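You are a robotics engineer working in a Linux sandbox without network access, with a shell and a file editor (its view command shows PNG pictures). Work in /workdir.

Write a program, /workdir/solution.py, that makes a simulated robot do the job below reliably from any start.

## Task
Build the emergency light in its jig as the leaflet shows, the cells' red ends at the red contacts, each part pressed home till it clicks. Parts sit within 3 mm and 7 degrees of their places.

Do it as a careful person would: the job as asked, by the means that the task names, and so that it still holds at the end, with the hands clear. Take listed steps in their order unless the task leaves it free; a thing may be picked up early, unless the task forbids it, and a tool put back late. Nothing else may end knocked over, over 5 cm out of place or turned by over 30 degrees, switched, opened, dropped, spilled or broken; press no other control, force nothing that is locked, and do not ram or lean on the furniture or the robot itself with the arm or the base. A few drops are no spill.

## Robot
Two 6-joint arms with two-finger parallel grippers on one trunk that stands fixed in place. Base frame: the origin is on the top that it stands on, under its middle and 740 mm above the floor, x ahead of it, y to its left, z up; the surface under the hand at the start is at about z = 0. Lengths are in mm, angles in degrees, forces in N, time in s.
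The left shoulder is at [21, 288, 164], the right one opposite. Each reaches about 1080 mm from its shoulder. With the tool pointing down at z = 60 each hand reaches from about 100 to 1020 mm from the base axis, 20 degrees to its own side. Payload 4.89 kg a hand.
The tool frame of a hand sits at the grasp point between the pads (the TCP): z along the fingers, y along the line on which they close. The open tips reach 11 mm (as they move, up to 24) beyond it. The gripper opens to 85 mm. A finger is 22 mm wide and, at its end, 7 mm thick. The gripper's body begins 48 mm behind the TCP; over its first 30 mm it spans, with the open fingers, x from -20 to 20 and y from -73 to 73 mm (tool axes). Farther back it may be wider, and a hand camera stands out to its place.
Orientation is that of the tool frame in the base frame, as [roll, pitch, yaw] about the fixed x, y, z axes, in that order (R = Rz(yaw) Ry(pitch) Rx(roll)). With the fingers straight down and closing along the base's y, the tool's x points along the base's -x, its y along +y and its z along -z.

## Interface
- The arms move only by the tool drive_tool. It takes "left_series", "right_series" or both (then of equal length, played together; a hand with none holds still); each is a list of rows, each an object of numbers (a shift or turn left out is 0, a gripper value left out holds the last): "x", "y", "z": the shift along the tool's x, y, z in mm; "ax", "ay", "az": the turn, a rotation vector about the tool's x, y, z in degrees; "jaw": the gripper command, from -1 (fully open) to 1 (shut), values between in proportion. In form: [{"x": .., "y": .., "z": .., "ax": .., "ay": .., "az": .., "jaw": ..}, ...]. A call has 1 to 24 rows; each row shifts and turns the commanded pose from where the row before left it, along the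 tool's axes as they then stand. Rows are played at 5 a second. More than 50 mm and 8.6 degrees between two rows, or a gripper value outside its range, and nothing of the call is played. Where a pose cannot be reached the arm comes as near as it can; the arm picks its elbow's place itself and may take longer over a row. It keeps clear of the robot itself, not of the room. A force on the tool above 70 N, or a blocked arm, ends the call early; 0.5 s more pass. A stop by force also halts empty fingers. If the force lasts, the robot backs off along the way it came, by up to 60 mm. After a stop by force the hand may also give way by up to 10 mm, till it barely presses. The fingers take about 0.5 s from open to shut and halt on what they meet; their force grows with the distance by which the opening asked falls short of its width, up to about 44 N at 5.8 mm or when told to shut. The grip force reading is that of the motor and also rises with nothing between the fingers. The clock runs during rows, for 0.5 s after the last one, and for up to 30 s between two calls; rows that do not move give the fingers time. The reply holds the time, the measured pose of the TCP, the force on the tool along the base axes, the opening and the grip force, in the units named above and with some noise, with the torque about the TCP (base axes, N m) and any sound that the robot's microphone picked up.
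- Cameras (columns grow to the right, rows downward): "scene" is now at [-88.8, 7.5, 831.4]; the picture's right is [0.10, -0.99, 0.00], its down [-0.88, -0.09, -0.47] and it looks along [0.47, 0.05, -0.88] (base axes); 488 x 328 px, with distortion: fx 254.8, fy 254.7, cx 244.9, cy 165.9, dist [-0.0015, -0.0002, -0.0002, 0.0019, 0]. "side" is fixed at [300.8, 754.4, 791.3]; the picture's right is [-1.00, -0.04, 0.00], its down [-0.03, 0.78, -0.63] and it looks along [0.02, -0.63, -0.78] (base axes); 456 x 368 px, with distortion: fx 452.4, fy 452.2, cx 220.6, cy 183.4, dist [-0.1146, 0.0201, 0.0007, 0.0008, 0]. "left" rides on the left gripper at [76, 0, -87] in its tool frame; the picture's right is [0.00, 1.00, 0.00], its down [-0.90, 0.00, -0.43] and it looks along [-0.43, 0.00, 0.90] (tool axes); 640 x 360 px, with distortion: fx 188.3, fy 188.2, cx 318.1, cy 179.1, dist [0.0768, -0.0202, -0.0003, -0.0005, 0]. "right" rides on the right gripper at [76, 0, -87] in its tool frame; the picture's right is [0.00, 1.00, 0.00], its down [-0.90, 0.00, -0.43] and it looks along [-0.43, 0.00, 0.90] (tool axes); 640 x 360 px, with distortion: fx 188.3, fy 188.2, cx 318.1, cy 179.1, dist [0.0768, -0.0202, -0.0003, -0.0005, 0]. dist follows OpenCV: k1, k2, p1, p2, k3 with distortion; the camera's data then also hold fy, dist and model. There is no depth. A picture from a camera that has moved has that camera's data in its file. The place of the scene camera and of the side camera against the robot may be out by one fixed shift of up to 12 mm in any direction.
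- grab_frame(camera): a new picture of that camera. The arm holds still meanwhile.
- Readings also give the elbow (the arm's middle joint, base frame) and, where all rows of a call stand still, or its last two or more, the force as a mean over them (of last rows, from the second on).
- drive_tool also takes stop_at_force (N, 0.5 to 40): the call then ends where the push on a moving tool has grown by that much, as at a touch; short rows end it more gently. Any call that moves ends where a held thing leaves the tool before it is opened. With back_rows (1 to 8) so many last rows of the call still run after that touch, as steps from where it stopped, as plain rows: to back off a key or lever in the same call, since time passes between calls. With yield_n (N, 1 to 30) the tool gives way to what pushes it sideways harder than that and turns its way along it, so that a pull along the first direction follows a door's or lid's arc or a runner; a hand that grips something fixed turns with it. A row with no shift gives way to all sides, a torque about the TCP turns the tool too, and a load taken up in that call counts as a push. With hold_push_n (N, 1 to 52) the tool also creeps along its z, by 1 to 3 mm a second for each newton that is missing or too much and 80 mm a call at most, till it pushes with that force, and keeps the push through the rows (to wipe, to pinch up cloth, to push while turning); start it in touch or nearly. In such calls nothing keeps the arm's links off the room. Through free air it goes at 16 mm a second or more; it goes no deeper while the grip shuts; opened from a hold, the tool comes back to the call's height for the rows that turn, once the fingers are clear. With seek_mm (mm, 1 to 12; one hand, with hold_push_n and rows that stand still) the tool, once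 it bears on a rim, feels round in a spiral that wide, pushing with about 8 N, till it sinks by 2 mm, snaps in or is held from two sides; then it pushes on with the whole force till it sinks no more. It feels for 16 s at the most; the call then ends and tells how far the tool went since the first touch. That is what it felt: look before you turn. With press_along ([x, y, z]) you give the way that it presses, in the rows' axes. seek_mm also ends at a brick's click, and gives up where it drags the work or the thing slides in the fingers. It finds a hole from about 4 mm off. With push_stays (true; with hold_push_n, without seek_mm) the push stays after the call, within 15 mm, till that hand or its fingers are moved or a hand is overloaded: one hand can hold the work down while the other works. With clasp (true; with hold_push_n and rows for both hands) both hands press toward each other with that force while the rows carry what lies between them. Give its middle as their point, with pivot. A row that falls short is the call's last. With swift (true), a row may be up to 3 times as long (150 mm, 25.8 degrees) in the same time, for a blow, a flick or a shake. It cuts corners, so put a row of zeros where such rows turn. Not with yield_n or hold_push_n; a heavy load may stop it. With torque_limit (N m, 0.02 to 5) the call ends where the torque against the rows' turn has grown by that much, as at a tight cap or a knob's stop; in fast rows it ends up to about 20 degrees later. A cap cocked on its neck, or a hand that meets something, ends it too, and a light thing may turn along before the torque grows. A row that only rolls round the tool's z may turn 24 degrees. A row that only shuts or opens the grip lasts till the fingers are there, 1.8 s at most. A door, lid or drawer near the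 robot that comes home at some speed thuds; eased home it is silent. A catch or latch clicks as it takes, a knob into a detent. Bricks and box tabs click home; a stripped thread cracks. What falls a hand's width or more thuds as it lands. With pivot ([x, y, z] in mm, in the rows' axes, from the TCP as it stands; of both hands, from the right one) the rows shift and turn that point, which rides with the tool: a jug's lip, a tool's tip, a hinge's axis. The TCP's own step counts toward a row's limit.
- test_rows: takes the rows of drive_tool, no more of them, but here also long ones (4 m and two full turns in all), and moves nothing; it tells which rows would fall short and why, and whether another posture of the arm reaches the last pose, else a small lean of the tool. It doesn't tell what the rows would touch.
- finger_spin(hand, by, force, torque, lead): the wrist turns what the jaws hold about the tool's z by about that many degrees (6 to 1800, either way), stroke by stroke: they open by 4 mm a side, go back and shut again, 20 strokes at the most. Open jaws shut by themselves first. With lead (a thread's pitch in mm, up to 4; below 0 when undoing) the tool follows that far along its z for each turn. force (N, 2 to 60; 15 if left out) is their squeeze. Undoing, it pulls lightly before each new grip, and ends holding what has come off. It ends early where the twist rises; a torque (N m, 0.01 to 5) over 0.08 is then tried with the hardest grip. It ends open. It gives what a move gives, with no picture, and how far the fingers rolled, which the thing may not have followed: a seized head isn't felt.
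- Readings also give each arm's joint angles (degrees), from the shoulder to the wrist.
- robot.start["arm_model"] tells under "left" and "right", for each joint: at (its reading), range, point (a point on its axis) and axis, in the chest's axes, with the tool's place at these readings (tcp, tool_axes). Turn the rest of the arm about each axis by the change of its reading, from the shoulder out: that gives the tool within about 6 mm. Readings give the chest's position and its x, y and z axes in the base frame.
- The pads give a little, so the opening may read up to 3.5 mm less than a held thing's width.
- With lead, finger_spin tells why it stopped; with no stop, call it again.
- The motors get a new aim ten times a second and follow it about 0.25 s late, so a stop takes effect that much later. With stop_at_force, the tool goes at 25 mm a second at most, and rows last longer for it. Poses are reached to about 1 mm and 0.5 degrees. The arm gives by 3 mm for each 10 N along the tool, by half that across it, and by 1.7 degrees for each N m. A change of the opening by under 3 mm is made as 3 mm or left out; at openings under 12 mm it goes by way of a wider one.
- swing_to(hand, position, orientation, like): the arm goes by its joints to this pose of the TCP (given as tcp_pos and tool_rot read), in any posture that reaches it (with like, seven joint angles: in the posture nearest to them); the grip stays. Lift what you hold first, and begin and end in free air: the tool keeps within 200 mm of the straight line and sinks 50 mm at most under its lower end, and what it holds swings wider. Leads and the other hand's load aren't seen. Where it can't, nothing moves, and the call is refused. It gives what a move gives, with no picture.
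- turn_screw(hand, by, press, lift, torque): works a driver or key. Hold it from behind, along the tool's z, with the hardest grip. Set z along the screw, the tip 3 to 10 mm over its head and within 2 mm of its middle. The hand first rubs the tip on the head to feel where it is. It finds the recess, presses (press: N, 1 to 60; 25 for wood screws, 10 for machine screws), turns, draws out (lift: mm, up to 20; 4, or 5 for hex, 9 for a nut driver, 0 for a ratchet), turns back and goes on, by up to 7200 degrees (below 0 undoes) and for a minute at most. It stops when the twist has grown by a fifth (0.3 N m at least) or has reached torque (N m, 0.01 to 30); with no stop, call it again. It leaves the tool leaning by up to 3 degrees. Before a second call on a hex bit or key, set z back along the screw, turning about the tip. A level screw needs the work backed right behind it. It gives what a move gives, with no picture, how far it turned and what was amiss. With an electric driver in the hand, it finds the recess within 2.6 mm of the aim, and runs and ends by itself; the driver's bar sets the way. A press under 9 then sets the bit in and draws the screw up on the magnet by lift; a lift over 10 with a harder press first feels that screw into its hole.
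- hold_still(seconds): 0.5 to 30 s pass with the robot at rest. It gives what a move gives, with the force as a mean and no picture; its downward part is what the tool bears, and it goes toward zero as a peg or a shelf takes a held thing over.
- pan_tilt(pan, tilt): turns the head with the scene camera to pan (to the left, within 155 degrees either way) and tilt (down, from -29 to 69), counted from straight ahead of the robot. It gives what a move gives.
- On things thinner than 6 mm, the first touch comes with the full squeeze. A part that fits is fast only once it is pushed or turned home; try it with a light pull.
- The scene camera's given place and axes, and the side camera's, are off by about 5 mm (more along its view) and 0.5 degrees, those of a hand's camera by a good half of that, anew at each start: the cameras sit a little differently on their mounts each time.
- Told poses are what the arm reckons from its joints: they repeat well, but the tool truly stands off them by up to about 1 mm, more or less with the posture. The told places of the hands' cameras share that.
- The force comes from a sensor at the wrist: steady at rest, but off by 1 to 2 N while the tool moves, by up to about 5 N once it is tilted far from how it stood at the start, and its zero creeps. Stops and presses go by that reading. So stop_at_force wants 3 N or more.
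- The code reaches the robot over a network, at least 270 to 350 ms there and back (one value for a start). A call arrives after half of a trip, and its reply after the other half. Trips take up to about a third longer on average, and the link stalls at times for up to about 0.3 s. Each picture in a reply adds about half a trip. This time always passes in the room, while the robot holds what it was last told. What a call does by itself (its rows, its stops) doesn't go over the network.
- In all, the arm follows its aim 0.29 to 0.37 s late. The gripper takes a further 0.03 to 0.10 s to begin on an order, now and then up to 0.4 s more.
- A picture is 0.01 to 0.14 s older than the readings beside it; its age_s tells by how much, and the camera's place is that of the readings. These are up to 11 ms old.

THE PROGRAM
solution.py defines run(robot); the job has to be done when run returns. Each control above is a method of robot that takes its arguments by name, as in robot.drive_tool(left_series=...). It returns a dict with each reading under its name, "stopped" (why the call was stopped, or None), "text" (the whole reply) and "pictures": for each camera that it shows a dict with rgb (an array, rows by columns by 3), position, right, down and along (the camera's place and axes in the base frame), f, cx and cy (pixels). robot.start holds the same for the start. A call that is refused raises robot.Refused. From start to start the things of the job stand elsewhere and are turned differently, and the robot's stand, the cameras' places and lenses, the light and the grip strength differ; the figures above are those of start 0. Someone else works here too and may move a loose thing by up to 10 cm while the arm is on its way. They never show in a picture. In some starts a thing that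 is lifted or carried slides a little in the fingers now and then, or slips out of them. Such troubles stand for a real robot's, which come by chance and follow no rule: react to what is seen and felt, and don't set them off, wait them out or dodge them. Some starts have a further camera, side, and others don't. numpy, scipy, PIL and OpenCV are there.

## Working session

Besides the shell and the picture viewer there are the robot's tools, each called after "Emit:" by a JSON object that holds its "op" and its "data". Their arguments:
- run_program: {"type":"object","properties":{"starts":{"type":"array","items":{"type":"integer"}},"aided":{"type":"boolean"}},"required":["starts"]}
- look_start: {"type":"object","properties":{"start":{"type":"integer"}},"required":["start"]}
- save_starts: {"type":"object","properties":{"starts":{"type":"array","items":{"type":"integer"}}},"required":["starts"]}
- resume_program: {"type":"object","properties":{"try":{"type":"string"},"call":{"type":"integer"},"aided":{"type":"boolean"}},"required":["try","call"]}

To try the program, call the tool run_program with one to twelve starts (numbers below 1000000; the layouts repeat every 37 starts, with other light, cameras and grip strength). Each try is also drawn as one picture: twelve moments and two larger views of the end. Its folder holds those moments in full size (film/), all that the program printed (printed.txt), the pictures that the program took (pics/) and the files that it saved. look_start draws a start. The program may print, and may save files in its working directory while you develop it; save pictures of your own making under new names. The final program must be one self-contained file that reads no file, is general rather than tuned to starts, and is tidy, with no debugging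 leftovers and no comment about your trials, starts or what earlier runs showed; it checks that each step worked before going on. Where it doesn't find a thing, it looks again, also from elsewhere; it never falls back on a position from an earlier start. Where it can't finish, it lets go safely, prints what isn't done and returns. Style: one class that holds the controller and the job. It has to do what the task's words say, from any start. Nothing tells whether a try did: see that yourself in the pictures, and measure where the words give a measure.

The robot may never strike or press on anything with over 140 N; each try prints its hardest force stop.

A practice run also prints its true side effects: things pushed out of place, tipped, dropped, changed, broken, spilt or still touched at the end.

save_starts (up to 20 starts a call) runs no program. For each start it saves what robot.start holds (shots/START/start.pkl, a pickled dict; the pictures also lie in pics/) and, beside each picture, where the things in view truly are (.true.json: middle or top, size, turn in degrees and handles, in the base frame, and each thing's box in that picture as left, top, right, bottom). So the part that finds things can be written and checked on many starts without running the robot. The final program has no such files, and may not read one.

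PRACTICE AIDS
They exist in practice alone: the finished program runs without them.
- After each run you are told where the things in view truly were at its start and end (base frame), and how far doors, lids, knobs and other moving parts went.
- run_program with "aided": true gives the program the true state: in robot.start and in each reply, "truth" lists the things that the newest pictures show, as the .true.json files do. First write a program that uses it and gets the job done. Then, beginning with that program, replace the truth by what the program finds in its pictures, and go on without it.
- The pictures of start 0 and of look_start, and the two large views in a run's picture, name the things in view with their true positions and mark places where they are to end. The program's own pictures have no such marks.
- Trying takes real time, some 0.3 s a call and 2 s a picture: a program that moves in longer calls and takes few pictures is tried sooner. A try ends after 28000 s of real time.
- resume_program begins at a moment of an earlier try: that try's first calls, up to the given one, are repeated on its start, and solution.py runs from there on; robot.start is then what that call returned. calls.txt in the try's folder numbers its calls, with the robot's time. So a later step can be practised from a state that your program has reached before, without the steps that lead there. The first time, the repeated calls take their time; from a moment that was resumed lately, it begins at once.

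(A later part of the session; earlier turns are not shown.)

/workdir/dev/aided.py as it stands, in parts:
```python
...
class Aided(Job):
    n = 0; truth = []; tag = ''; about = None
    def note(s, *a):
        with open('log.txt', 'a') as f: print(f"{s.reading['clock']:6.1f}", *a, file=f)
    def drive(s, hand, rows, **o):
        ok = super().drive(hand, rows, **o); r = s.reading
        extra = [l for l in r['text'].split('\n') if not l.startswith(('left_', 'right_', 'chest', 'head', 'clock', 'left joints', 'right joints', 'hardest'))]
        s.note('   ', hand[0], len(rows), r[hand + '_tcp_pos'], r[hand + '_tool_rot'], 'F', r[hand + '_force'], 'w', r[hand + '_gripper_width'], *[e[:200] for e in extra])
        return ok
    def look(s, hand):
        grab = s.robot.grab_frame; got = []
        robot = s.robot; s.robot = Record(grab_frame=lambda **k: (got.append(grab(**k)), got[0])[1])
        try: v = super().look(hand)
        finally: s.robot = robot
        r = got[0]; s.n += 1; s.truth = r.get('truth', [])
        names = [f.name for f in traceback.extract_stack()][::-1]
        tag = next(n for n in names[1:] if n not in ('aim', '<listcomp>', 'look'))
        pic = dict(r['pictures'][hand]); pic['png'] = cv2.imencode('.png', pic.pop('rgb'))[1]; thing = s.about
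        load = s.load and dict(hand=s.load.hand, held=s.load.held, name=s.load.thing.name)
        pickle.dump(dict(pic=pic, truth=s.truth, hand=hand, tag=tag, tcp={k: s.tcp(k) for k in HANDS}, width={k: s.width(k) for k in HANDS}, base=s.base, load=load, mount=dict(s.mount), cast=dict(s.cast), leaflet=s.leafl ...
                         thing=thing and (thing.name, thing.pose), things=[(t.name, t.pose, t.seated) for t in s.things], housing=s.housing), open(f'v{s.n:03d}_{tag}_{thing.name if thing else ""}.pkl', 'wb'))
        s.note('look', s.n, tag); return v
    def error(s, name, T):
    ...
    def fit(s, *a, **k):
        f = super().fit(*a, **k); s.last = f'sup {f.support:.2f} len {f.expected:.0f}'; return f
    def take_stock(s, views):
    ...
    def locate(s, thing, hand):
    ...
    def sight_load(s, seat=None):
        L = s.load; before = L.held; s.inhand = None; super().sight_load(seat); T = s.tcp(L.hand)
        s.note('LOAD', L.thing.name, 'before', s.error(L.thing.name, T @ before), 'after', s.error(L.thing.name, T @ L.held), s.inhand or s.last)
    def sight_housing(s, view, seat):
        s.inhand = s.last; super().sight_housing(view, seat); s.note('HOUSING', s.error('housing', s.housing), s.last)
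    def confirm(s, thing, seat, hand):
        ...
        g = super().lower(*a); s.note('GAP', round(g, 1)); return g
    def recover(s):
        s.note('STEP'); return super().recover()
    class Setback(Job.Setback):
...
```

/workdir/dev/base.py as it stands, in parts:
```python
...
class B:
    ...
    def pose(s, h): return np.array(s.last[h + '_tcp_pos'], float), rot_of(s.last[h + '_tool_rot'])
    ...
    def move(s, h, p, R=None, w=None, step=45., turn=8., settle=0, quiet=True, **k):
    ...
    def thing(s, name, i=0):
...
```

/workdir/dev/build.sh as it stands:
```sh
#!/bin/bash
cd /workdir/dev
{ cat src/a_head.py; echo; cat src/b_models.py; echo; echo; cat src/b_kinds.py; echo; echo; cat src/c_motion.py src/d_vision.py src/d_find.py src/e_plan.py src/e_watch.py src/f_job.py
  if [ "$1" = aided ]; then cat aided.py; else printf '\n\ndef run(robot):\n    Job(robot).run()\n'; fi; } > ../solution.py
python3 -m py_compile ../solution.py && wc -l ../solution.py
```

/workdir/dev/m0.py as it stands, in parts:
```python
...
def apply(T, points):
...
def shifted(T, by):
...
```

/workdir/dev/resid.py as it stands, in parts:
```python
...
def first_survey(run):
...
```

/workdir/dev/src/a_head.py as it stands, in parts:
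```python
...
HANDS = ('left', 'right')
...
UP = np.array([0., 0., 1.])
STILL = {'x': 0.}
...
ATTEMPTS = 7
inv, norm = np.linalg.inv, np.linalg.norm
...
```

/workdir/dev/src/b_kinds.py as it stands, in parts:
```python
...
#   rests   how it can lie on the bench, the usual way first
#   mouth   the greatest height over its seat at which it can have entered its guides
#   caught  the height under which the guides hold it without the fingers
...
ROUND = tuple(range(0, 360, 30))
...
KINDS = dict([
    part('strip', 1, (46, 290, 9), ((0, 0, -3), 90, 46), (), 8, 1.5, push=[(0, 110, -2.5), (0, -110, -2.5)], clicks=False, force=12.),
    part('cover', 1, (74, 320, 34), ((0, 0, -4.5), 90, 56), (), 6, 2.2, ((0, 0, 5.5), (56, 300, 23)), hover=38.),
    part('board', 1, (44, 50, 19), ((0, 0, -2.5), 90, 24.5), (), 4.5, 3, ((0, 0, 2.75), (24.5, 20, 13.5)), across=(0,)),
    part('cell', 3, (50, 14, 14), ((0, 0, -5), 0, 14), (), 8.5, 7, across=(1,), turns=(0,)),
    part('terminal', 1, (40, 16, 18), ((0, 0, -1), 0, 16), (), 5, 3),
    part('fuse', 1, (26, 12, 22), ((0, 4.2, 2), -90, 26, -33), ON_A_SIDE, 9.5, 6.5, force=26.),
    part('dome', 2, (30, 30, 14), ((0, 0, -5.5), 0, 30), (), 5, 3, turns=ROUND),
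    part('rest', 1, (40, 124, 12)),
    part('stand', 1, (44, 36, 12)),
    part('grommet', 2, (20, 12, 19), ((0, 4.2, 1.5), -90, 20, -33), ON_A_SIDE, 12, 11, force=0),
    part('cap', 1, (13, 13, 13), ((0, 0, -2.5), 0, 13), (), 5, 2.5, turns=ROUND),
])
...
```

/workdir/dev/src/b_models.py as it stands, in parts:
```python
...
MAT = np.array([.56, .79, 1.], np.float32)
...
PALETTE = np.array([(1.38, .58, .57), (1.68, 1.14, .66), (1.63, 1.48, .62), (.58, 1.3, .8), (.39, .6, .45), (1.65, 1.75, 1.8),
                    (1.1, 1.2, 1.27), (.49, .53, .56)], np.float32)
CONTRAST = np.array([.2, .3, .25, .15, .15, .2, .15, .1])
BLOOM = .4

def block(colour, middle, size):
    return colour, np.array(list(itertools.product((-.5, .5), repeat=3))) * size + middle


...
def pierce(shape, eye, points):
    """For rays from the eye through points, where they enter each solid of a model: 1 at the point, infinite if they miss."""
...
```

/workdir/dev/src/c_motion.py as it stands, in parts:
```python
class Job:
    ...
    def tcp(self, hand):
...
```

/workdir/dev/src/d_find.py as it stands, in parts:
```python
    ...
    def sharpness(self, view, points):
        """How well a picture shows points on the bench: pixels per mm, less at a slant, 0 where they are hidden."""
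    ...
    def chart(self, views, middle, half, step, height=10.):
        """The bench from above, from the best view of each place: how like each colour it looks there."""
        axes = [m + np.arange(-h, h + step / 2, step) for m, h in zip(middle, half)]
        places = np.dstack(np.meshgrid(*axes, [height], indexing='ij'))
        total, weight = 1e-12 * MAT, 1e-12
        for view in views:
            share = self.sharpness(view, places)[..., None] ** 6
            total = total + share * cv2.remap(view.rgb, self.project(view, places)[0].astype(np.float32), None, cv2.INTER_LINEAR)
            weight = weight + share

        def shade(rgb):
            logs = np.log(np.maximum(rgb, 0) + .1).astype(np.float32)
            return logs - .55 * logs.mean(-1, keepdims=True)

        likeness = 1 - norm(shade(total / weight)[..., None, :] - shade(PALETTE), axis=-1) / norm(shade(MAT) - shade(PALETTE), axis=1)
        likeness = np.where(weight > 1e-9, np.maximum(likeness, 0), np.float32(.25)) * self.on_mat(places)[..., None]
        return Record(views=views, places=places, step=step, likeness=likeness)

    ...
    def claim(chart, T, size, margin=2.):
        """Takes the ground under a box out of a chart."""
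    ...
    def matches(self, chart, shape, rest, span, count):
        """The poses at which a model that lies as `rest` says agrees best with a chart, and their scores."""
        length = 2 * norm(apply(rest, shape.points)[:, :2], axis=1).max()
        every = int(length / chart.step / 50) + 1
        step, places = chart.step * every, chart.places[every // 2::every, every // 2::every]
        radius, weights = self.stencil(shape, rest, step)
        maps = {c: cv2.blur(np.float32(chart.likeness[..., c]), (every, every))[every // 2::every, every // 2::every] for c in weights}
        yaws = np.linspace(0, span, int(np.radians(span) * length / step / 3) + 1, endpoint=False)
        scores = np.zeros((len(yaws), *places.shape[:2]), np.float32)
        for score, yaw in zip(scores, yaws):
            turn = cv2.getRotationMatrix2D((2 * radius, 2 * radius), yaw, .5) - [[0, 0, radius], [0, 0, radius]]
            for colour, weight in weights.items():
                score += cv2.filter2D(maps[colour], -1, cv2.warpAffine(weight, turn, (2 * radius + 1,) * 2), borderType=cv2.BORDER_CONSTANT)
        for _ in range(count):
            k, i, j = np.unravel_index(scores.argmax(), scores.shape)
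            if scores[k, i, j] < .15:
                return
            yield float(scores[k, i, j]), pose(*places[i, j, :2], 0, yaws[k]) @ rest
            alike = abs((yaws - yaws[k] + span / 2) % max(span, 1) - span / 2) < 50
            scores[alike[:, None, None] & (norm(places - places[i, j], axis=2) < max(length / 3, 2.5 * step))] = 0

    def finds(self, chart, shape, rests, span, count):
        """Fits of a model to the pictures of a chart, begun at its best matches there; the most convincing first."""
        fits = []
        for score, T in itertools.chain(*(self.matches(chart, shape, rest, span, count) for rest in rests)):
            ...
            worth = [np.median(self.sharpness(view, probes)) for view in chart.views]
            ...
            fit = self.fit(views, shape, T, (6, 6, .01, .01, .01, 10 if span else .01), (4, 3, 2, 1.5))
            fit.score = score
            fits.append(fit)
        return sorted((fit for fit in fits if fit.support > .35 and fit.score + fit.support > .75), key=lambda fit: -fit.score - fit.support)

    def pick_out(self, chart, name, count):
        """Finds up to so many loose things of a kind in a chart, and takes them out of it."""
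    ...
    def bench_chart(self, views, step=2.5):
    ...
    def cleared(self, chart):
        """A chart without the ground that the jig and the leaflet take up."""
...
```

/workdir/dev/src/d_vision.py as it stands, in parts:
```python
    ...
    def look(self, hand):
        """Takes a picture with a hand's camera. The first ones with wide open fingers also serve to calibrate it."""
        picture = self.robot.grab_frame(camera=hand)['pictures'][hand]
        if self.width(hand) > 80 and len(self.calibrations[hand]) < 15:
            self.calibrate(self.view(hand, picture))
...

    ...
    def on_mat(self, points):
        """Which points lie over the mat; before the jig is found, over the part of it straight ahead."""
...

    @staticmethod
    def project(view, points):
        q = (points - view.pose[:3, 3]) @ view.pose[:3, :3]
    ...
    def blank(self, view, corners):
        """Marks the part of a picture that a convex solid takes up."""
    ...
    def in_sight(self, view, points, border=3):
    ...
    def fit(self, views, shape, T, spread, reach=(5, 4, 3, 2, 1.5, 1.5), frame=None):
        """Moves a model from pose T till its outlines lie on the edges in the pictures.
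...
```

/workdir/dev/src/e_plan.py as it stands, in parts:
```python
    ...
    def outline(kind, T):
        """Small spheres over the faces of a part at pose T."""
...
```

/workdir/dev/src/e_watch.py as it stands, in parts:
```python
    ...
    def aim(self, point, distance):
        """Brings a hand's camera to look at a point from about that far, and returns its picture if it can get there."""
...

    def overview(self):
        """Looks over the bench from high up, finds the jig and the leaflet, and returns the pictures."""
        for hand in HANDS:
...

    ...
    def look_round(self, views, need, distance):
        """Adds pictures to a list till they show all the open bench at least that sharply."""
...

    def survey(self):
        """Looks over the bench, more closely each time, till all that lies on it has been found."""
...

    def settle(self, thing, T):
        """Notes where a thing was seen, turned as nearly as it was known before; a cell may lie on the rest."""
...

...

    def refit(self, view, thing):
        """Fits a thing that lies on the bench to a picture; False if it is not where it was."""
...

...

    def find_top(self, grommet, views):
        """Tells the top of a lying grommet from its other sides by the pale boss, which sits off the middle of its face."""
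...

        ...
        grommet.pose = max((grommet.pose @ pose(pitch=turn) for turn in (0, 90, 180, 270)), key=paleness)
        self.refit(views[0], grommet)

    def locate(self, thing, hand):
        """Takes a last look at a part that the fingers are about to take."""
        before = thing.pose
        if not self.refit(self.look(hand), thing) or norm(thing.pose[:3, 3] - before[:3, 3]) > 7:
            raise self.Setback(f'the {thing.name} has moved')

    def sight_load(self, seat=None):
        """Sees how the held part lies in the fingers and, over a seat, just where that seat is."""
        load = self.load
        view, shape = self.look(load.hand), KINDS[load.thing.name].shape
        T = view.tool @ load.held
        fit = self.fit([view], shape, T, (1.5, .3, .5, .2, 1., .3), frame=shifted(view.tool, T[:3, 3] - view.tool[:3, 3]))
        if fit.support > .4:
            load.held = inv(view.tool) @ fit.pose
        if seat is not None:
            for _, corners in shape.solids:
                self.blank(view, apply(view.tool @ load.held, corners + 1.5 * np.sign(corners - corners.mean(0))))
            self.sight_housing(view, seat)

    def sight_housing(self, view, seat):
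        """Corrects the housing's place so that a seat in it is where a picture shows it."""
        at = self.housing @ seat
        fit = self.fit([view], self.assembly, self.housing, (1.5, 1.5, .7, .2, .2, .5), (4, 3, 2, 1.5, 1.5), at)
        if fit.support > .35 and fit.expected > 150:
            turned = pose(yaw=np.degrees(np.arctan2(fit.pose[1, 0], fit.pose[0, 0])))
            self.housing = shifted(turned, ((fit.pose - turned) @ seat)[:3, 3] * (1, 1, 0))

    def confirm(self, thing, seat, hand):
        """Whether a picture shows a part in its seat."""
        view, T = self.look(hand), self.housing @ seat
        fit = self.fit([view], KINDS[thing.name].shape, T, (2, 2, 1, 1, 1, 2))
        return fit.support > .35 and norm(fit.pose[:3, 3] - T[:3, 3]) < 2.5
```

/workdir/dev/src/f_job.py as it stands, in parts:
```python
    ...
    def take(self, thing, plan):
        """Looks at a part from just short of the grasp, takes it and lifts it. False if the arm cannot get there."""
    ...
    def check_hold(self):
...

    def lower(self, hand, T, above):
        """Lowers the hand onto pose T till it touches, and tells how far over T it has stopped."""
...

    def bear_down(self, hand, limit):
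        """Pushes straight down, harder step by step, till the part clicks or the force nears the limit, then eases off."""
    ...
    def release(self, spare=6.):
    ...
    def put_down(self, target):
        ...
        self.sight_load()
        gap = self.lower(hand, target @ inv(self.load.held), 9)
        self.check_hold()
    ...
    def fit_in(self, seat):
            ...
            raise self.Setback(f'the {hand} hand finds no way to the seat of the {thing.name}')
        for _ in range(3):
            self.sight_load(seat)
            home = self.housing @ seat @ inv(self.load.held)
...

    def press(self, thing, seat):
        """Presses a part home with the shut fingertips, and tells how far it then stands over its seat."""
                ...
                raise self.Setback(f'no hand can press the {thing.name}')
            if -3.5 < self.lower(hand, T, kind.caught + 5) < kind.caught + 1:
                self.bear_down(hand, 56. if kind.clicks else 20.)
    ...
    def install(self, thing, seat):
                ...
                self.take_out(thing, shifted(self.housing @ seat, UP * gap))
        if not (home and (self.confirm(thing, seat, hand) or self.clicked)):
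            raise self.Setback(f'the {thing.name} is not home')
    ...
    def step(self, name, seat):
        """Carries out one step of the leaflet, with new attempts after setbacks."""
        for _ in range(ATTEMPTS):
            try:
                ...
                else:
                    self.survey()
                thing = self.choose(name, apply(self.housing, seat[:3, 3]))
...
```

```bash
cd /workdir/dev/src; python3 - <<'EOF'
import re
def sub(f, a, b, n=1):
    s = open(f).read(); assert s.count(a) >= 1, (f, a); open(f, 'w').write(s.replace(a, b) if n == 0 else s.replace(a, b, n))
sub('d_vision.py', """        picture = self.robot.grab_frame(camera=hand)['pictures'][hand]
""", """        self.reading = {**self.reading, **self.robot.grab_frame(camera=hand)}
        picture = self.reading['pictures'][hand]
""")
sub('b_models.py', """CONTRAST = np.array""", """SHADING = np.array([.75, .75, .8, .75, .8, .55, .55, .55], np.float32)
CONTRAST = np.array""")
sub('b_models.py', """def block(colour""", '''def likeness(rgb):
    """How like each colour of the palette pixels look: 1 for that colour, 0 for the mat or anything as far from it."""
    def apart(colour):
        logs = np.log(np.maximum(colour, 0) + np.float32(.1))[..., None, :] - np.log(PALETTE + np.float32(.1))
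        return norm(logs - SHADING[:, None] * logs.mean(-1, keepdims=True), axis=-1)

    return np.maximum(1 - apart(rgb) / apart(MAT), 0)


def block(colour''')
s = open('d_find.py').read()
a = s.index("\n        def shade(rgb):"); b = s.index("    @staticmethod\n    def claim")
s = s[:a] + """        shades = np.where(weight > 1e-9, likeness(np.float32(total / weight)), np.float32(.25))
        return Record(views=views, places=places, step=step, likeness=shades * self.on_mat(places)[..., None])

""" + s[b:]
s = s.replace('''    def finds(self''', '''    def agreement(self, views, shape, T):
        """How far the pictures show the colours of a model where it would lie at pose T."""
        middles = shape.middles[shape.solid]
        probes = np.vstack([middles + share * (shape.points - middles) for share in (.35, .6, .8)])[::1 + len(middles) // 200]
        seen = [np.zeros((0, 2))]
        for view in views:
            points = probes[self.in_sight(view, apply(T, probes))]
            if len(points):
                colours = shape.colours[pierce(shape, apply(inv(T), view.pose[:3, 3]), points).argmin(1)]
                rgb = cv2.remap(view.rgb, np.float32(self.project(view, apply(T, points))[0][None]), None, cv2.INTER_LINEAR)[0]
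                seen.append(np.c_[colours, likeness(rgb)[np.arange(len(rgb)), colours]])
        colours, shades = np.vstack(seen).T
        weights = 1 / np.sqrt(np.bincount(colours.astype(int))[colours.astype(int)])
        return weights @ shades / (weights.sum() + 1e-6)

    def finds(self''')
s = s.replace("            fit.score = score\n", "            fit.score, fit.agreement = score, self.agreement(views, shape, fit.pose)\n")
open('d_find.py', 'w').write(s)
EOF
cd /workdir/dev; export OMP_NUM_THREADS=1; cat > /tmp/x.py <<'EOF'
exec(open('resid.py').read().replace("if scores[k, i, j] < .15","XX"))
src=open('resid.py').read()
def stock_report(run,ch=None):
    j,views,truth=first_survey(run); ch=j.bench_chart(views); out=[]
    for name,k in KINDS.items():
        old=j.finds; got=[]
        j.finds=lambda *a:(got.extend(old(*a)),list(got))[1]
        fits=j.pick_out(ch,name,k.count); j.finds=old
        c=[P for n,P in truth if n==name]
        dist=lambda f:min([norm(P[:2,3]-f.pose[:2,3]) for P in c]+[999])
        false=sorted([f for f in got if dist(f)>25 and c],key=lambda f:-f.score-f.support-f.agreement)
        t=lambda f:'%d/%d/%d'%(f.score*100,f.support*100,f.agreement*100)
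        out.append(name[:5]+' '+','.join(t(f)+('!' if dist(f)>4 and c else '') for f in fits)+(' MISSING' if len(fits)<k.count else '')+(f' (x{t(false[0])})' if false else ''))
    print(run[4:],' '.join(out)); return j,ch
for run in [r.split('/')[-1] for r in sorted(glob.glob('/workdir/runs/019*'))]: stock_report(run)
EOF
sed -i 's/if scores\[k, i, j\] < .15:/if scores[k, i, j] < .1:/; s/fit.score + fit.support > .75/fit.score + fit.support > .5/' src/d_find.py; time python3 - < /tmp/x.py
```

```text
start0 strip 72/94/79 (x43/53/50) cover 56/88/83 (x32/48/54) board 24/69/37 cell 64/70/70,58/55/53!,59/53/51! termi 35/80/53 fuse 47/83/66 dome 73/84/88,73/80/87 rest 40/76/43 (x28/45/49) stand 47/66/52 gromm 50/85/57,40/94/62 cap 47/96/54
start1 strip 74/67/69! (x41/41/42) cover 48/76/82! (x31/45/59) board 34/70/52 cell 58/70/68!,67/60/62!,55/45/45! termi 53/94/69 fuse 55/97/65 dome 71/88/80,74/64/88! rest 62/55/74! stand 49/69/52 gromm 50/86/62,52/80/59 cap 59/76/44
start2 strip 72/96/80 (x42/59/49) cover 51/79/80 (x30/47/59) board 28/80/47 cell 60/70/63,54/74/58,56/58/50 termi 41/90/64 fuse 40/72/66 dome 71/98/83,83/73/88 rest 77/62/88 (x44/52/64) stand 38/86/52 gromm 49/94/64,52/90/61 cap 63/86/69
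start3 strip 74/97/80 (x45/72/53) cover 54/83/82 (x31/47/59) board 24/56/42 cell 72/75/66,59/73/73,57/66/60! termi 41/70/60 fuse 51/82/74 dome 73/78/80,71/71/83 rest 77/63/85 stand 47/73/52! gromm 48/87/61,55/75/58! cap 45/97/53 (x17/47/72)
real	0m16.628s
user	0m16.341s
sys	0m0.372s
```

```bash
cd /workdir/dev/src; python3 - <<'EOF'
def sub(f, a, b, n=1):
    s = open(f).read(); assert s.count(a) >= 1, (f, a); open(f, 'w').write(s.replace(a, b) if n == 0 else s.replace(a, b, n))
sub('d_find.py', """            share = self.sharpness(view, places)[..., None] ** 6
""", """            steepness = (view.pose[2, 3] - height) / norm(places - view.pose[:3, 3], axis=2)
            share = (self.sharpness(view, places) * steepness)[..., None] ** 8
""")
sub('d_find.py', "total, weight = 1e-12 * MAT, 1e-12", "total, weight = 1e-20 * MAT, 1e-20")
sub('d_find.py', "np.where(weight > 1e-9,", "np.where(weight > 1e-15,")
EOF
cd ..; export OMP_NUM_THREADS=1; time python3 - < /tmp/x.py
```

```text
start0 strip 72/94/79 (x43/53/50) cover 55/88/83 (x31/47/59) board 29/69/37 cell 63/70/70,55/56/54!,53/56/53 termi 45/80/53 fuse 60/83/66 dome 75/84/88,70/80/87 rest 35/76/43 (x27/40/29) stand 56/66/52 gromm 40/94/62,47/85/56 cap 47/96/54
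start1 strip 74/67/69! (x41/41/42) cover 49/76/82! (x30/45/59) board 40/70/52 cell 59/70/68!,62/61/62,52/45/45! termi 53/94/69 fuse 55/97/65 dome 71/88/80,75/64/88! rest 61/55/74! stand 54/71/49! gromm 49/86/62,45/80/59 cap 54/77/44
start2 strip 72/96/80 (x42/59/49) cover 50/79/80 (x30/47/59) board 33/80/47 cell 60/70/63,54/74/58,55/58/50 termi 46/90/64 fuse 50/72/66 dome 72/98/83,83/73/88 rest 79/62/88 (x44/52/64) stand 54/86/52 gromm 48/90/61,43/93/62 cap 63/86/69
start3 strip 74/97/80 (x45/72/53) cover 54/83/82 (x31/47/59) board 39/56/42 cell 67/75/66,55/74/73,56/66/60! termi 38/70/60 fuse 51/82/74 dome 73/78/80,71/71/83 (x30/36/55) rest 80/63/85 stand 52/73/52! gromm 48/87/61,46/75/58! cap 45/97/53 (x16/39/64)
real	0m16.532s
user	0m16.403s
sys	0m0.240s
```

```bash
cd /workdir/dev/src; python3 - <<'EOF'
def sub(f, a, b, n=1):
    s = open(f).read(); assert s.count(a) >= 1, (f, a); open(f, 'w').write(s.replace(a, b) if n == 0 else s.replace(a, b, n))
def cut(f, a, b, new):
    s = open(f).read(); i = s.index(a); k = s.index(b, i) if b else len(s); open(f, 'w').write(s[:i] + new + s[k:])
sub('d_find.py', "if scores[k, i, j] < .1:", "if scores[k, i, j] < .12:")
sub('d_find.py', "fit.score + fit.support > .5", "fit.score + fit.support > .7")

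cut('e_watch.py', "    def overview(self):", "        \"\"\"Looks over the bench from high up", '''    def close_views(self, T, length):
        """Close pictures of a thing at pose T: one from over its middle or, if it is long, one of each end."""
        spots = [(0, share * length, 0) for share in ((-.38, .38) if length > 200 else (0,))]
        spots = sorted(apply(T, spots), key=lambda spot: min(norm(spot - self.tcp(hand)[:3, 3]) for hand in HANDS))
        return list(filter(None, (self.aim(spot, 160.) for spot in spots)))

    def overview(self):
''')
cut('e_watch.py', "    def survey(self):", "    def settle(", '''    def survey(self, closely):
        """Looks over the bench, more closely each time, till all that lies on it has been found."""
        views = self.overview()
        ends = self.close_views(self.housing @ pose(z=24), 320)
        self.sight_housing(ends, pose(z=12), (3, 3, 1, .2, .2, 1))
        views += ends
        for need, distance in ((.25, 300), (.45, 220)):
            self.look_round(views, need, distance)
            if self.take_stock(views) and not closely:
                break
        self.surveyed = True

''')
cut('e_watch.py', "    def refit(self", "    def find_top(", '''    def refit(self, views, thing):
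        """Fits a thing that lies on the bench to pictures; False if it is not where it was."""
        kind = KINDS[thing.name]
        fit = self.fit(views, kind.shape, thing.pose, (3, 3, .01, .01, .01, .01 if kind.turns == ROUND else 4))
        if fit.support < .42 or fit.expected < 20:
            return False
        self.settle(thing, fit.pose)
        return True

    def inspect(self, thing):
        """Looks closely at a part, to see just how it and its neighbours lie."""
        kind = KINDS[thing.name]
        views = thing.views = self.close_views(thing.pose, kind.size[1])
        if not views:
            return
        chart = self.cleared(self.chart(views, thing.pose[:2, 3], [norm(kind.size) / 2 + 25] * 2, max(1., kind.size.max() / 100)))
        for other in [t for t in self.things if t is not thing and not t.seated]:
            probes = self.outline(KINDS[other.name], other.pose)[:, :3] + UP * 12
            self.refit([view for view in views if self.sharpness(view, probes).min() > .7], other)
            if other.name == thing.name:
                self.claim(chart, other.pose, kind.size, -2.)
        fits = self.pick_out(chart, thing.name, 1)
        if not fits:
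            raise self.Setback(f'the {thing.name} is not where it was')
        self.settle(thing, fits[0].pose)
        self.refit(views, thing)
        if thing.name == 'grommet':
            self.find_top(thing, [views[0], self.look(views[0].hand)])

''')
sub('e_watch.py', "self.refit(views[0], grommet)", "self.refit(views[:1], grommet)")
cut('e_watch.py', "    def locate(self", None, '''    def locate(self, thing, hand):
        """Takes a last look at a part that the fingers are about to take."""
        view, before = self.look(hand), thing.pose
        if not self.refit([view], thing) or norm(thing.pose[:3, 3] - before[:3, 3]) > 7:
            raise self.Setback(f'the {thing.name} has moved')
        thing.pose = before
        self.refit([view, *thing.views], thing)

    def sight_load(self, seat=None):
        """Sees how the held part lies in the fingers and, over a seat, just where that seat is."""
        load = self.load
        view, kind = self.look(load.hand), KINDS[load.thing.name]
        T = view.tool @ load.held
        frame = shifted(view.tool, T[:3, 3] - view.tool[:3, 3])
        firm = self.fit([view], kind.shape, T, (1.2, .3, .4, .1, .7, .2) if kind.size[1] < 200 else (.01, .3, .01, .01, .01, .1), frame=frame)
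        slid = self.fit([view], kind.shape, T, (4, .3, 4, .2, 6, .3), (9, 7, 5, 3, 2, 1.5, 1.5), frame)
        fit = slid if slid.support > firm.support + .2 else firm
        if fit.support > .4:
            load.held = inv(view.tool) @ fit.pose
        if seat is not None:
            for _, corners in kind.shape.solids:
                self.blank(view, apply(view.tool @ load.held, corners + 1.5 * np.sign(corners - corners.mean(0))))
            self.sight_housing([view], seat)

    def sight_housing(self, views, seat, spread=(.7, .7, .7, .2, .2, .2)):
        """Corrects the housing's place so that a seat in it is where pictures show it."""
        fit = self.fit(views, self.assembly, self.housing, spread, (4, 3, 2, 1.5, 1.5), self.housing @ seat)
        if fit.support > .35 and fit.expected > 150:
            turned = pose(yaw=np.degrees(np.arctan2(fit.pose[1, 0], fit.pose[0, 0])))
            self.housing = shifted(turned, ((fit.pose - turned) @ seat)[:3, 3] * (1, 1, 0))

    def confirm(self, thing, seat, hand):
        """Whether a picture shows a part in its seat."""
        return self.fit([self.look(hand)], KINDS[thing.name].shape, self.housing @ seat, (1, 1, .5, .2, .2, .5), (3, 2, 1.5)).support > .3
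''')

cut('f_job.py', "    def lower(self", "    def bear_down", '''    def lower(self, hand, T):
        """Lines the hand up over pose T and lowers it till it touches; tells how far over T it has stopped."""
        self.move(hand, shifted(T, UP * (self.tcp(hand)[2, 3] - T[2, 3])))
        self.move(hand, shifted(T, UP * -4), 4., stop_at_force=4.)
        return self.tcp(hand)[2, 3] - T[2, 3]

    def seek(self, hand):
        """Feels round with a light downward push till the held part sinks in."""
        self.drive(hand, [STILL], hold_push_n=10., seek_mm=4., press_along=[-float(v) for v in self.tcp(hand)[2, :3]])

''')
sub('f_job.py', "gap = self.lower(hand, target @ inv(self.load.held), 9)", "gap = self.lower(hand, target @ inv(self.load.held))")
cut('f_job.py', "        for _ in range(3):\n            self.sight_load(seat)", "    def press(", '''        for _ in range(2):
            self.sight_load(seat)
            home = self.housing @ seat @ inv(self.load.held)
            self.clicked = False
            self.lower(hand, home)
            for feel in range(4):
                if feel:
                    self.seek(hand)
                self.check_hold()
                if kind.force and not self.clicked and self.tcp(hand)[2, 3] - home[2, 3] < kind.mouth:
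                    self.bear_down(hand, kind.force)
                if self.clicked or self.tcp(hand)[2, 3] - home[2, 3] < kind.caught:
                    thing.hold = Record(hand=hand, held=self.load.held, width=self.load.width)
                    return self.release()
            self.move(hand, shifted(self.tcp(hand), UP * (home[2, 3] + kind.hover - self.tcp(hand)[2, 3])), 8.)
        raise self.Setback(f'the {thing.name} does not enter its seat')

''')
sub('f_job.py', "self.lower(hand, T, kind.caught + 5)", "self.lower(hand, T)")
sub('f_job.py', "if not (home and (self.confirm(thing, seat, hand) or self.clicked)):", "if not (self.clicked or home and self.confirm(thing, seat, hand)):")
sub('f_job.py', "for _ in range(ATTEMPTS):", "for attempt in range(ATTEMPTS):")
sub('f_job.py', "self.survey()", "self.survey(closely=attempt > 1)")
sub('b_kinds.py', "(), 4.5, 3, ((0, 0, 2.75)", "(), 3, 2.5, ((0, 0, 2.75)")
sub('b_kinds.py', "ON_A_SIDE, 12, 11, force=0)", "ON_A_SIDE, 12, 12, force=0, hover=28.)")
sub('b_kinds.py', "((0, 0, -2.5), 0, 13), (), 5, 2.5", "((0, 0, -2.5), 0, 13), (), 3.5, 2.5")
sub('b_kinds.py', "((0, 0, -4.5), 90, 56), (), 6, 2.2", "((0, 0, -4.5), 90, 56), (), 3, 2.2")
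sub('b_kinds.py', "((0, 0, -3), 90, 46), (), 8, 1.5", "((0, 0, -3), 90, 46), (), 5, 1.5")
sub('b_kinds.py', "((0, 0, -1), 0, 16), (), 5, 3", "((0, 0, -1), 0, 16), (), 3, 2.5")
sub('b_kinds.py', "((0, 0, -5.5), 0, 30), (), 5, 3", "((0, 0, -5.5), 0, 30), (), 3.2, 2.5")
sub('b_kinds.py', "#   mouth   the greatest height over its seat at which it can have entered its guides", "#   mouth   the height over its seat under which it has entered its guides")

f = '../aided.py'
sub(f, "def sight_housing(s, view, seat):\n        s.inhand = s.last; super().sight_housing(view, seat)", "def sight_housing(s, *a):\n        s.inhand = s.last; super().sight_housing(*a)")
sub(f, "        try: v = super().look(hand)\n", "        T0 = s.tcp(hand)\n        try: v = super().look(hand)\n")
sub(f, "s.note('look', s.n, tag); return v", "D = inv(T0) @ s.tcp(hand); s.note('look', s.n, tag, np.round(D[:3, 3], 1), np.round(Rotation.from_matrix(D[:3, :3]).as_rotvec(degrees=True), 1)); return v")
sub(f, "('aim', '<listcomp>', 'look')", "('aim', '<listcomp>', '<genexpr>', 'close_views', 'look')")
sub(f, "s.last = f'sup {f.support:.2f} len {f.expected:.0f}'; return f", "s.prev = s.last; s.last = f'sup {f.support:.2f} len {f.expected:.0f}'; return f")
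sub(f, "n = 0; truth = []", "last = prev = ''; n = 0; truth = []")
sub(f, "s.inhand = s.last; super().sight_housing", "s.inhand = s.prev + ' ' + s.last; super().sight_housing")
sub(f, "s.inhand or s.last)", "s.inhand or s.prev + ' ' + s.last)")
sub(f, "    def recover(s):", """    def seek(s, hand):
        super().seek(hand); s.note('SEEK')
    def install(s, thing, seat):
        super().install(thing, seat); s.note('HOME', thing.name, s.clicked)
    def recover(s):""")
EOF
cd ..; ./build.sh aided
```

```text
1372 ../solution.py
```

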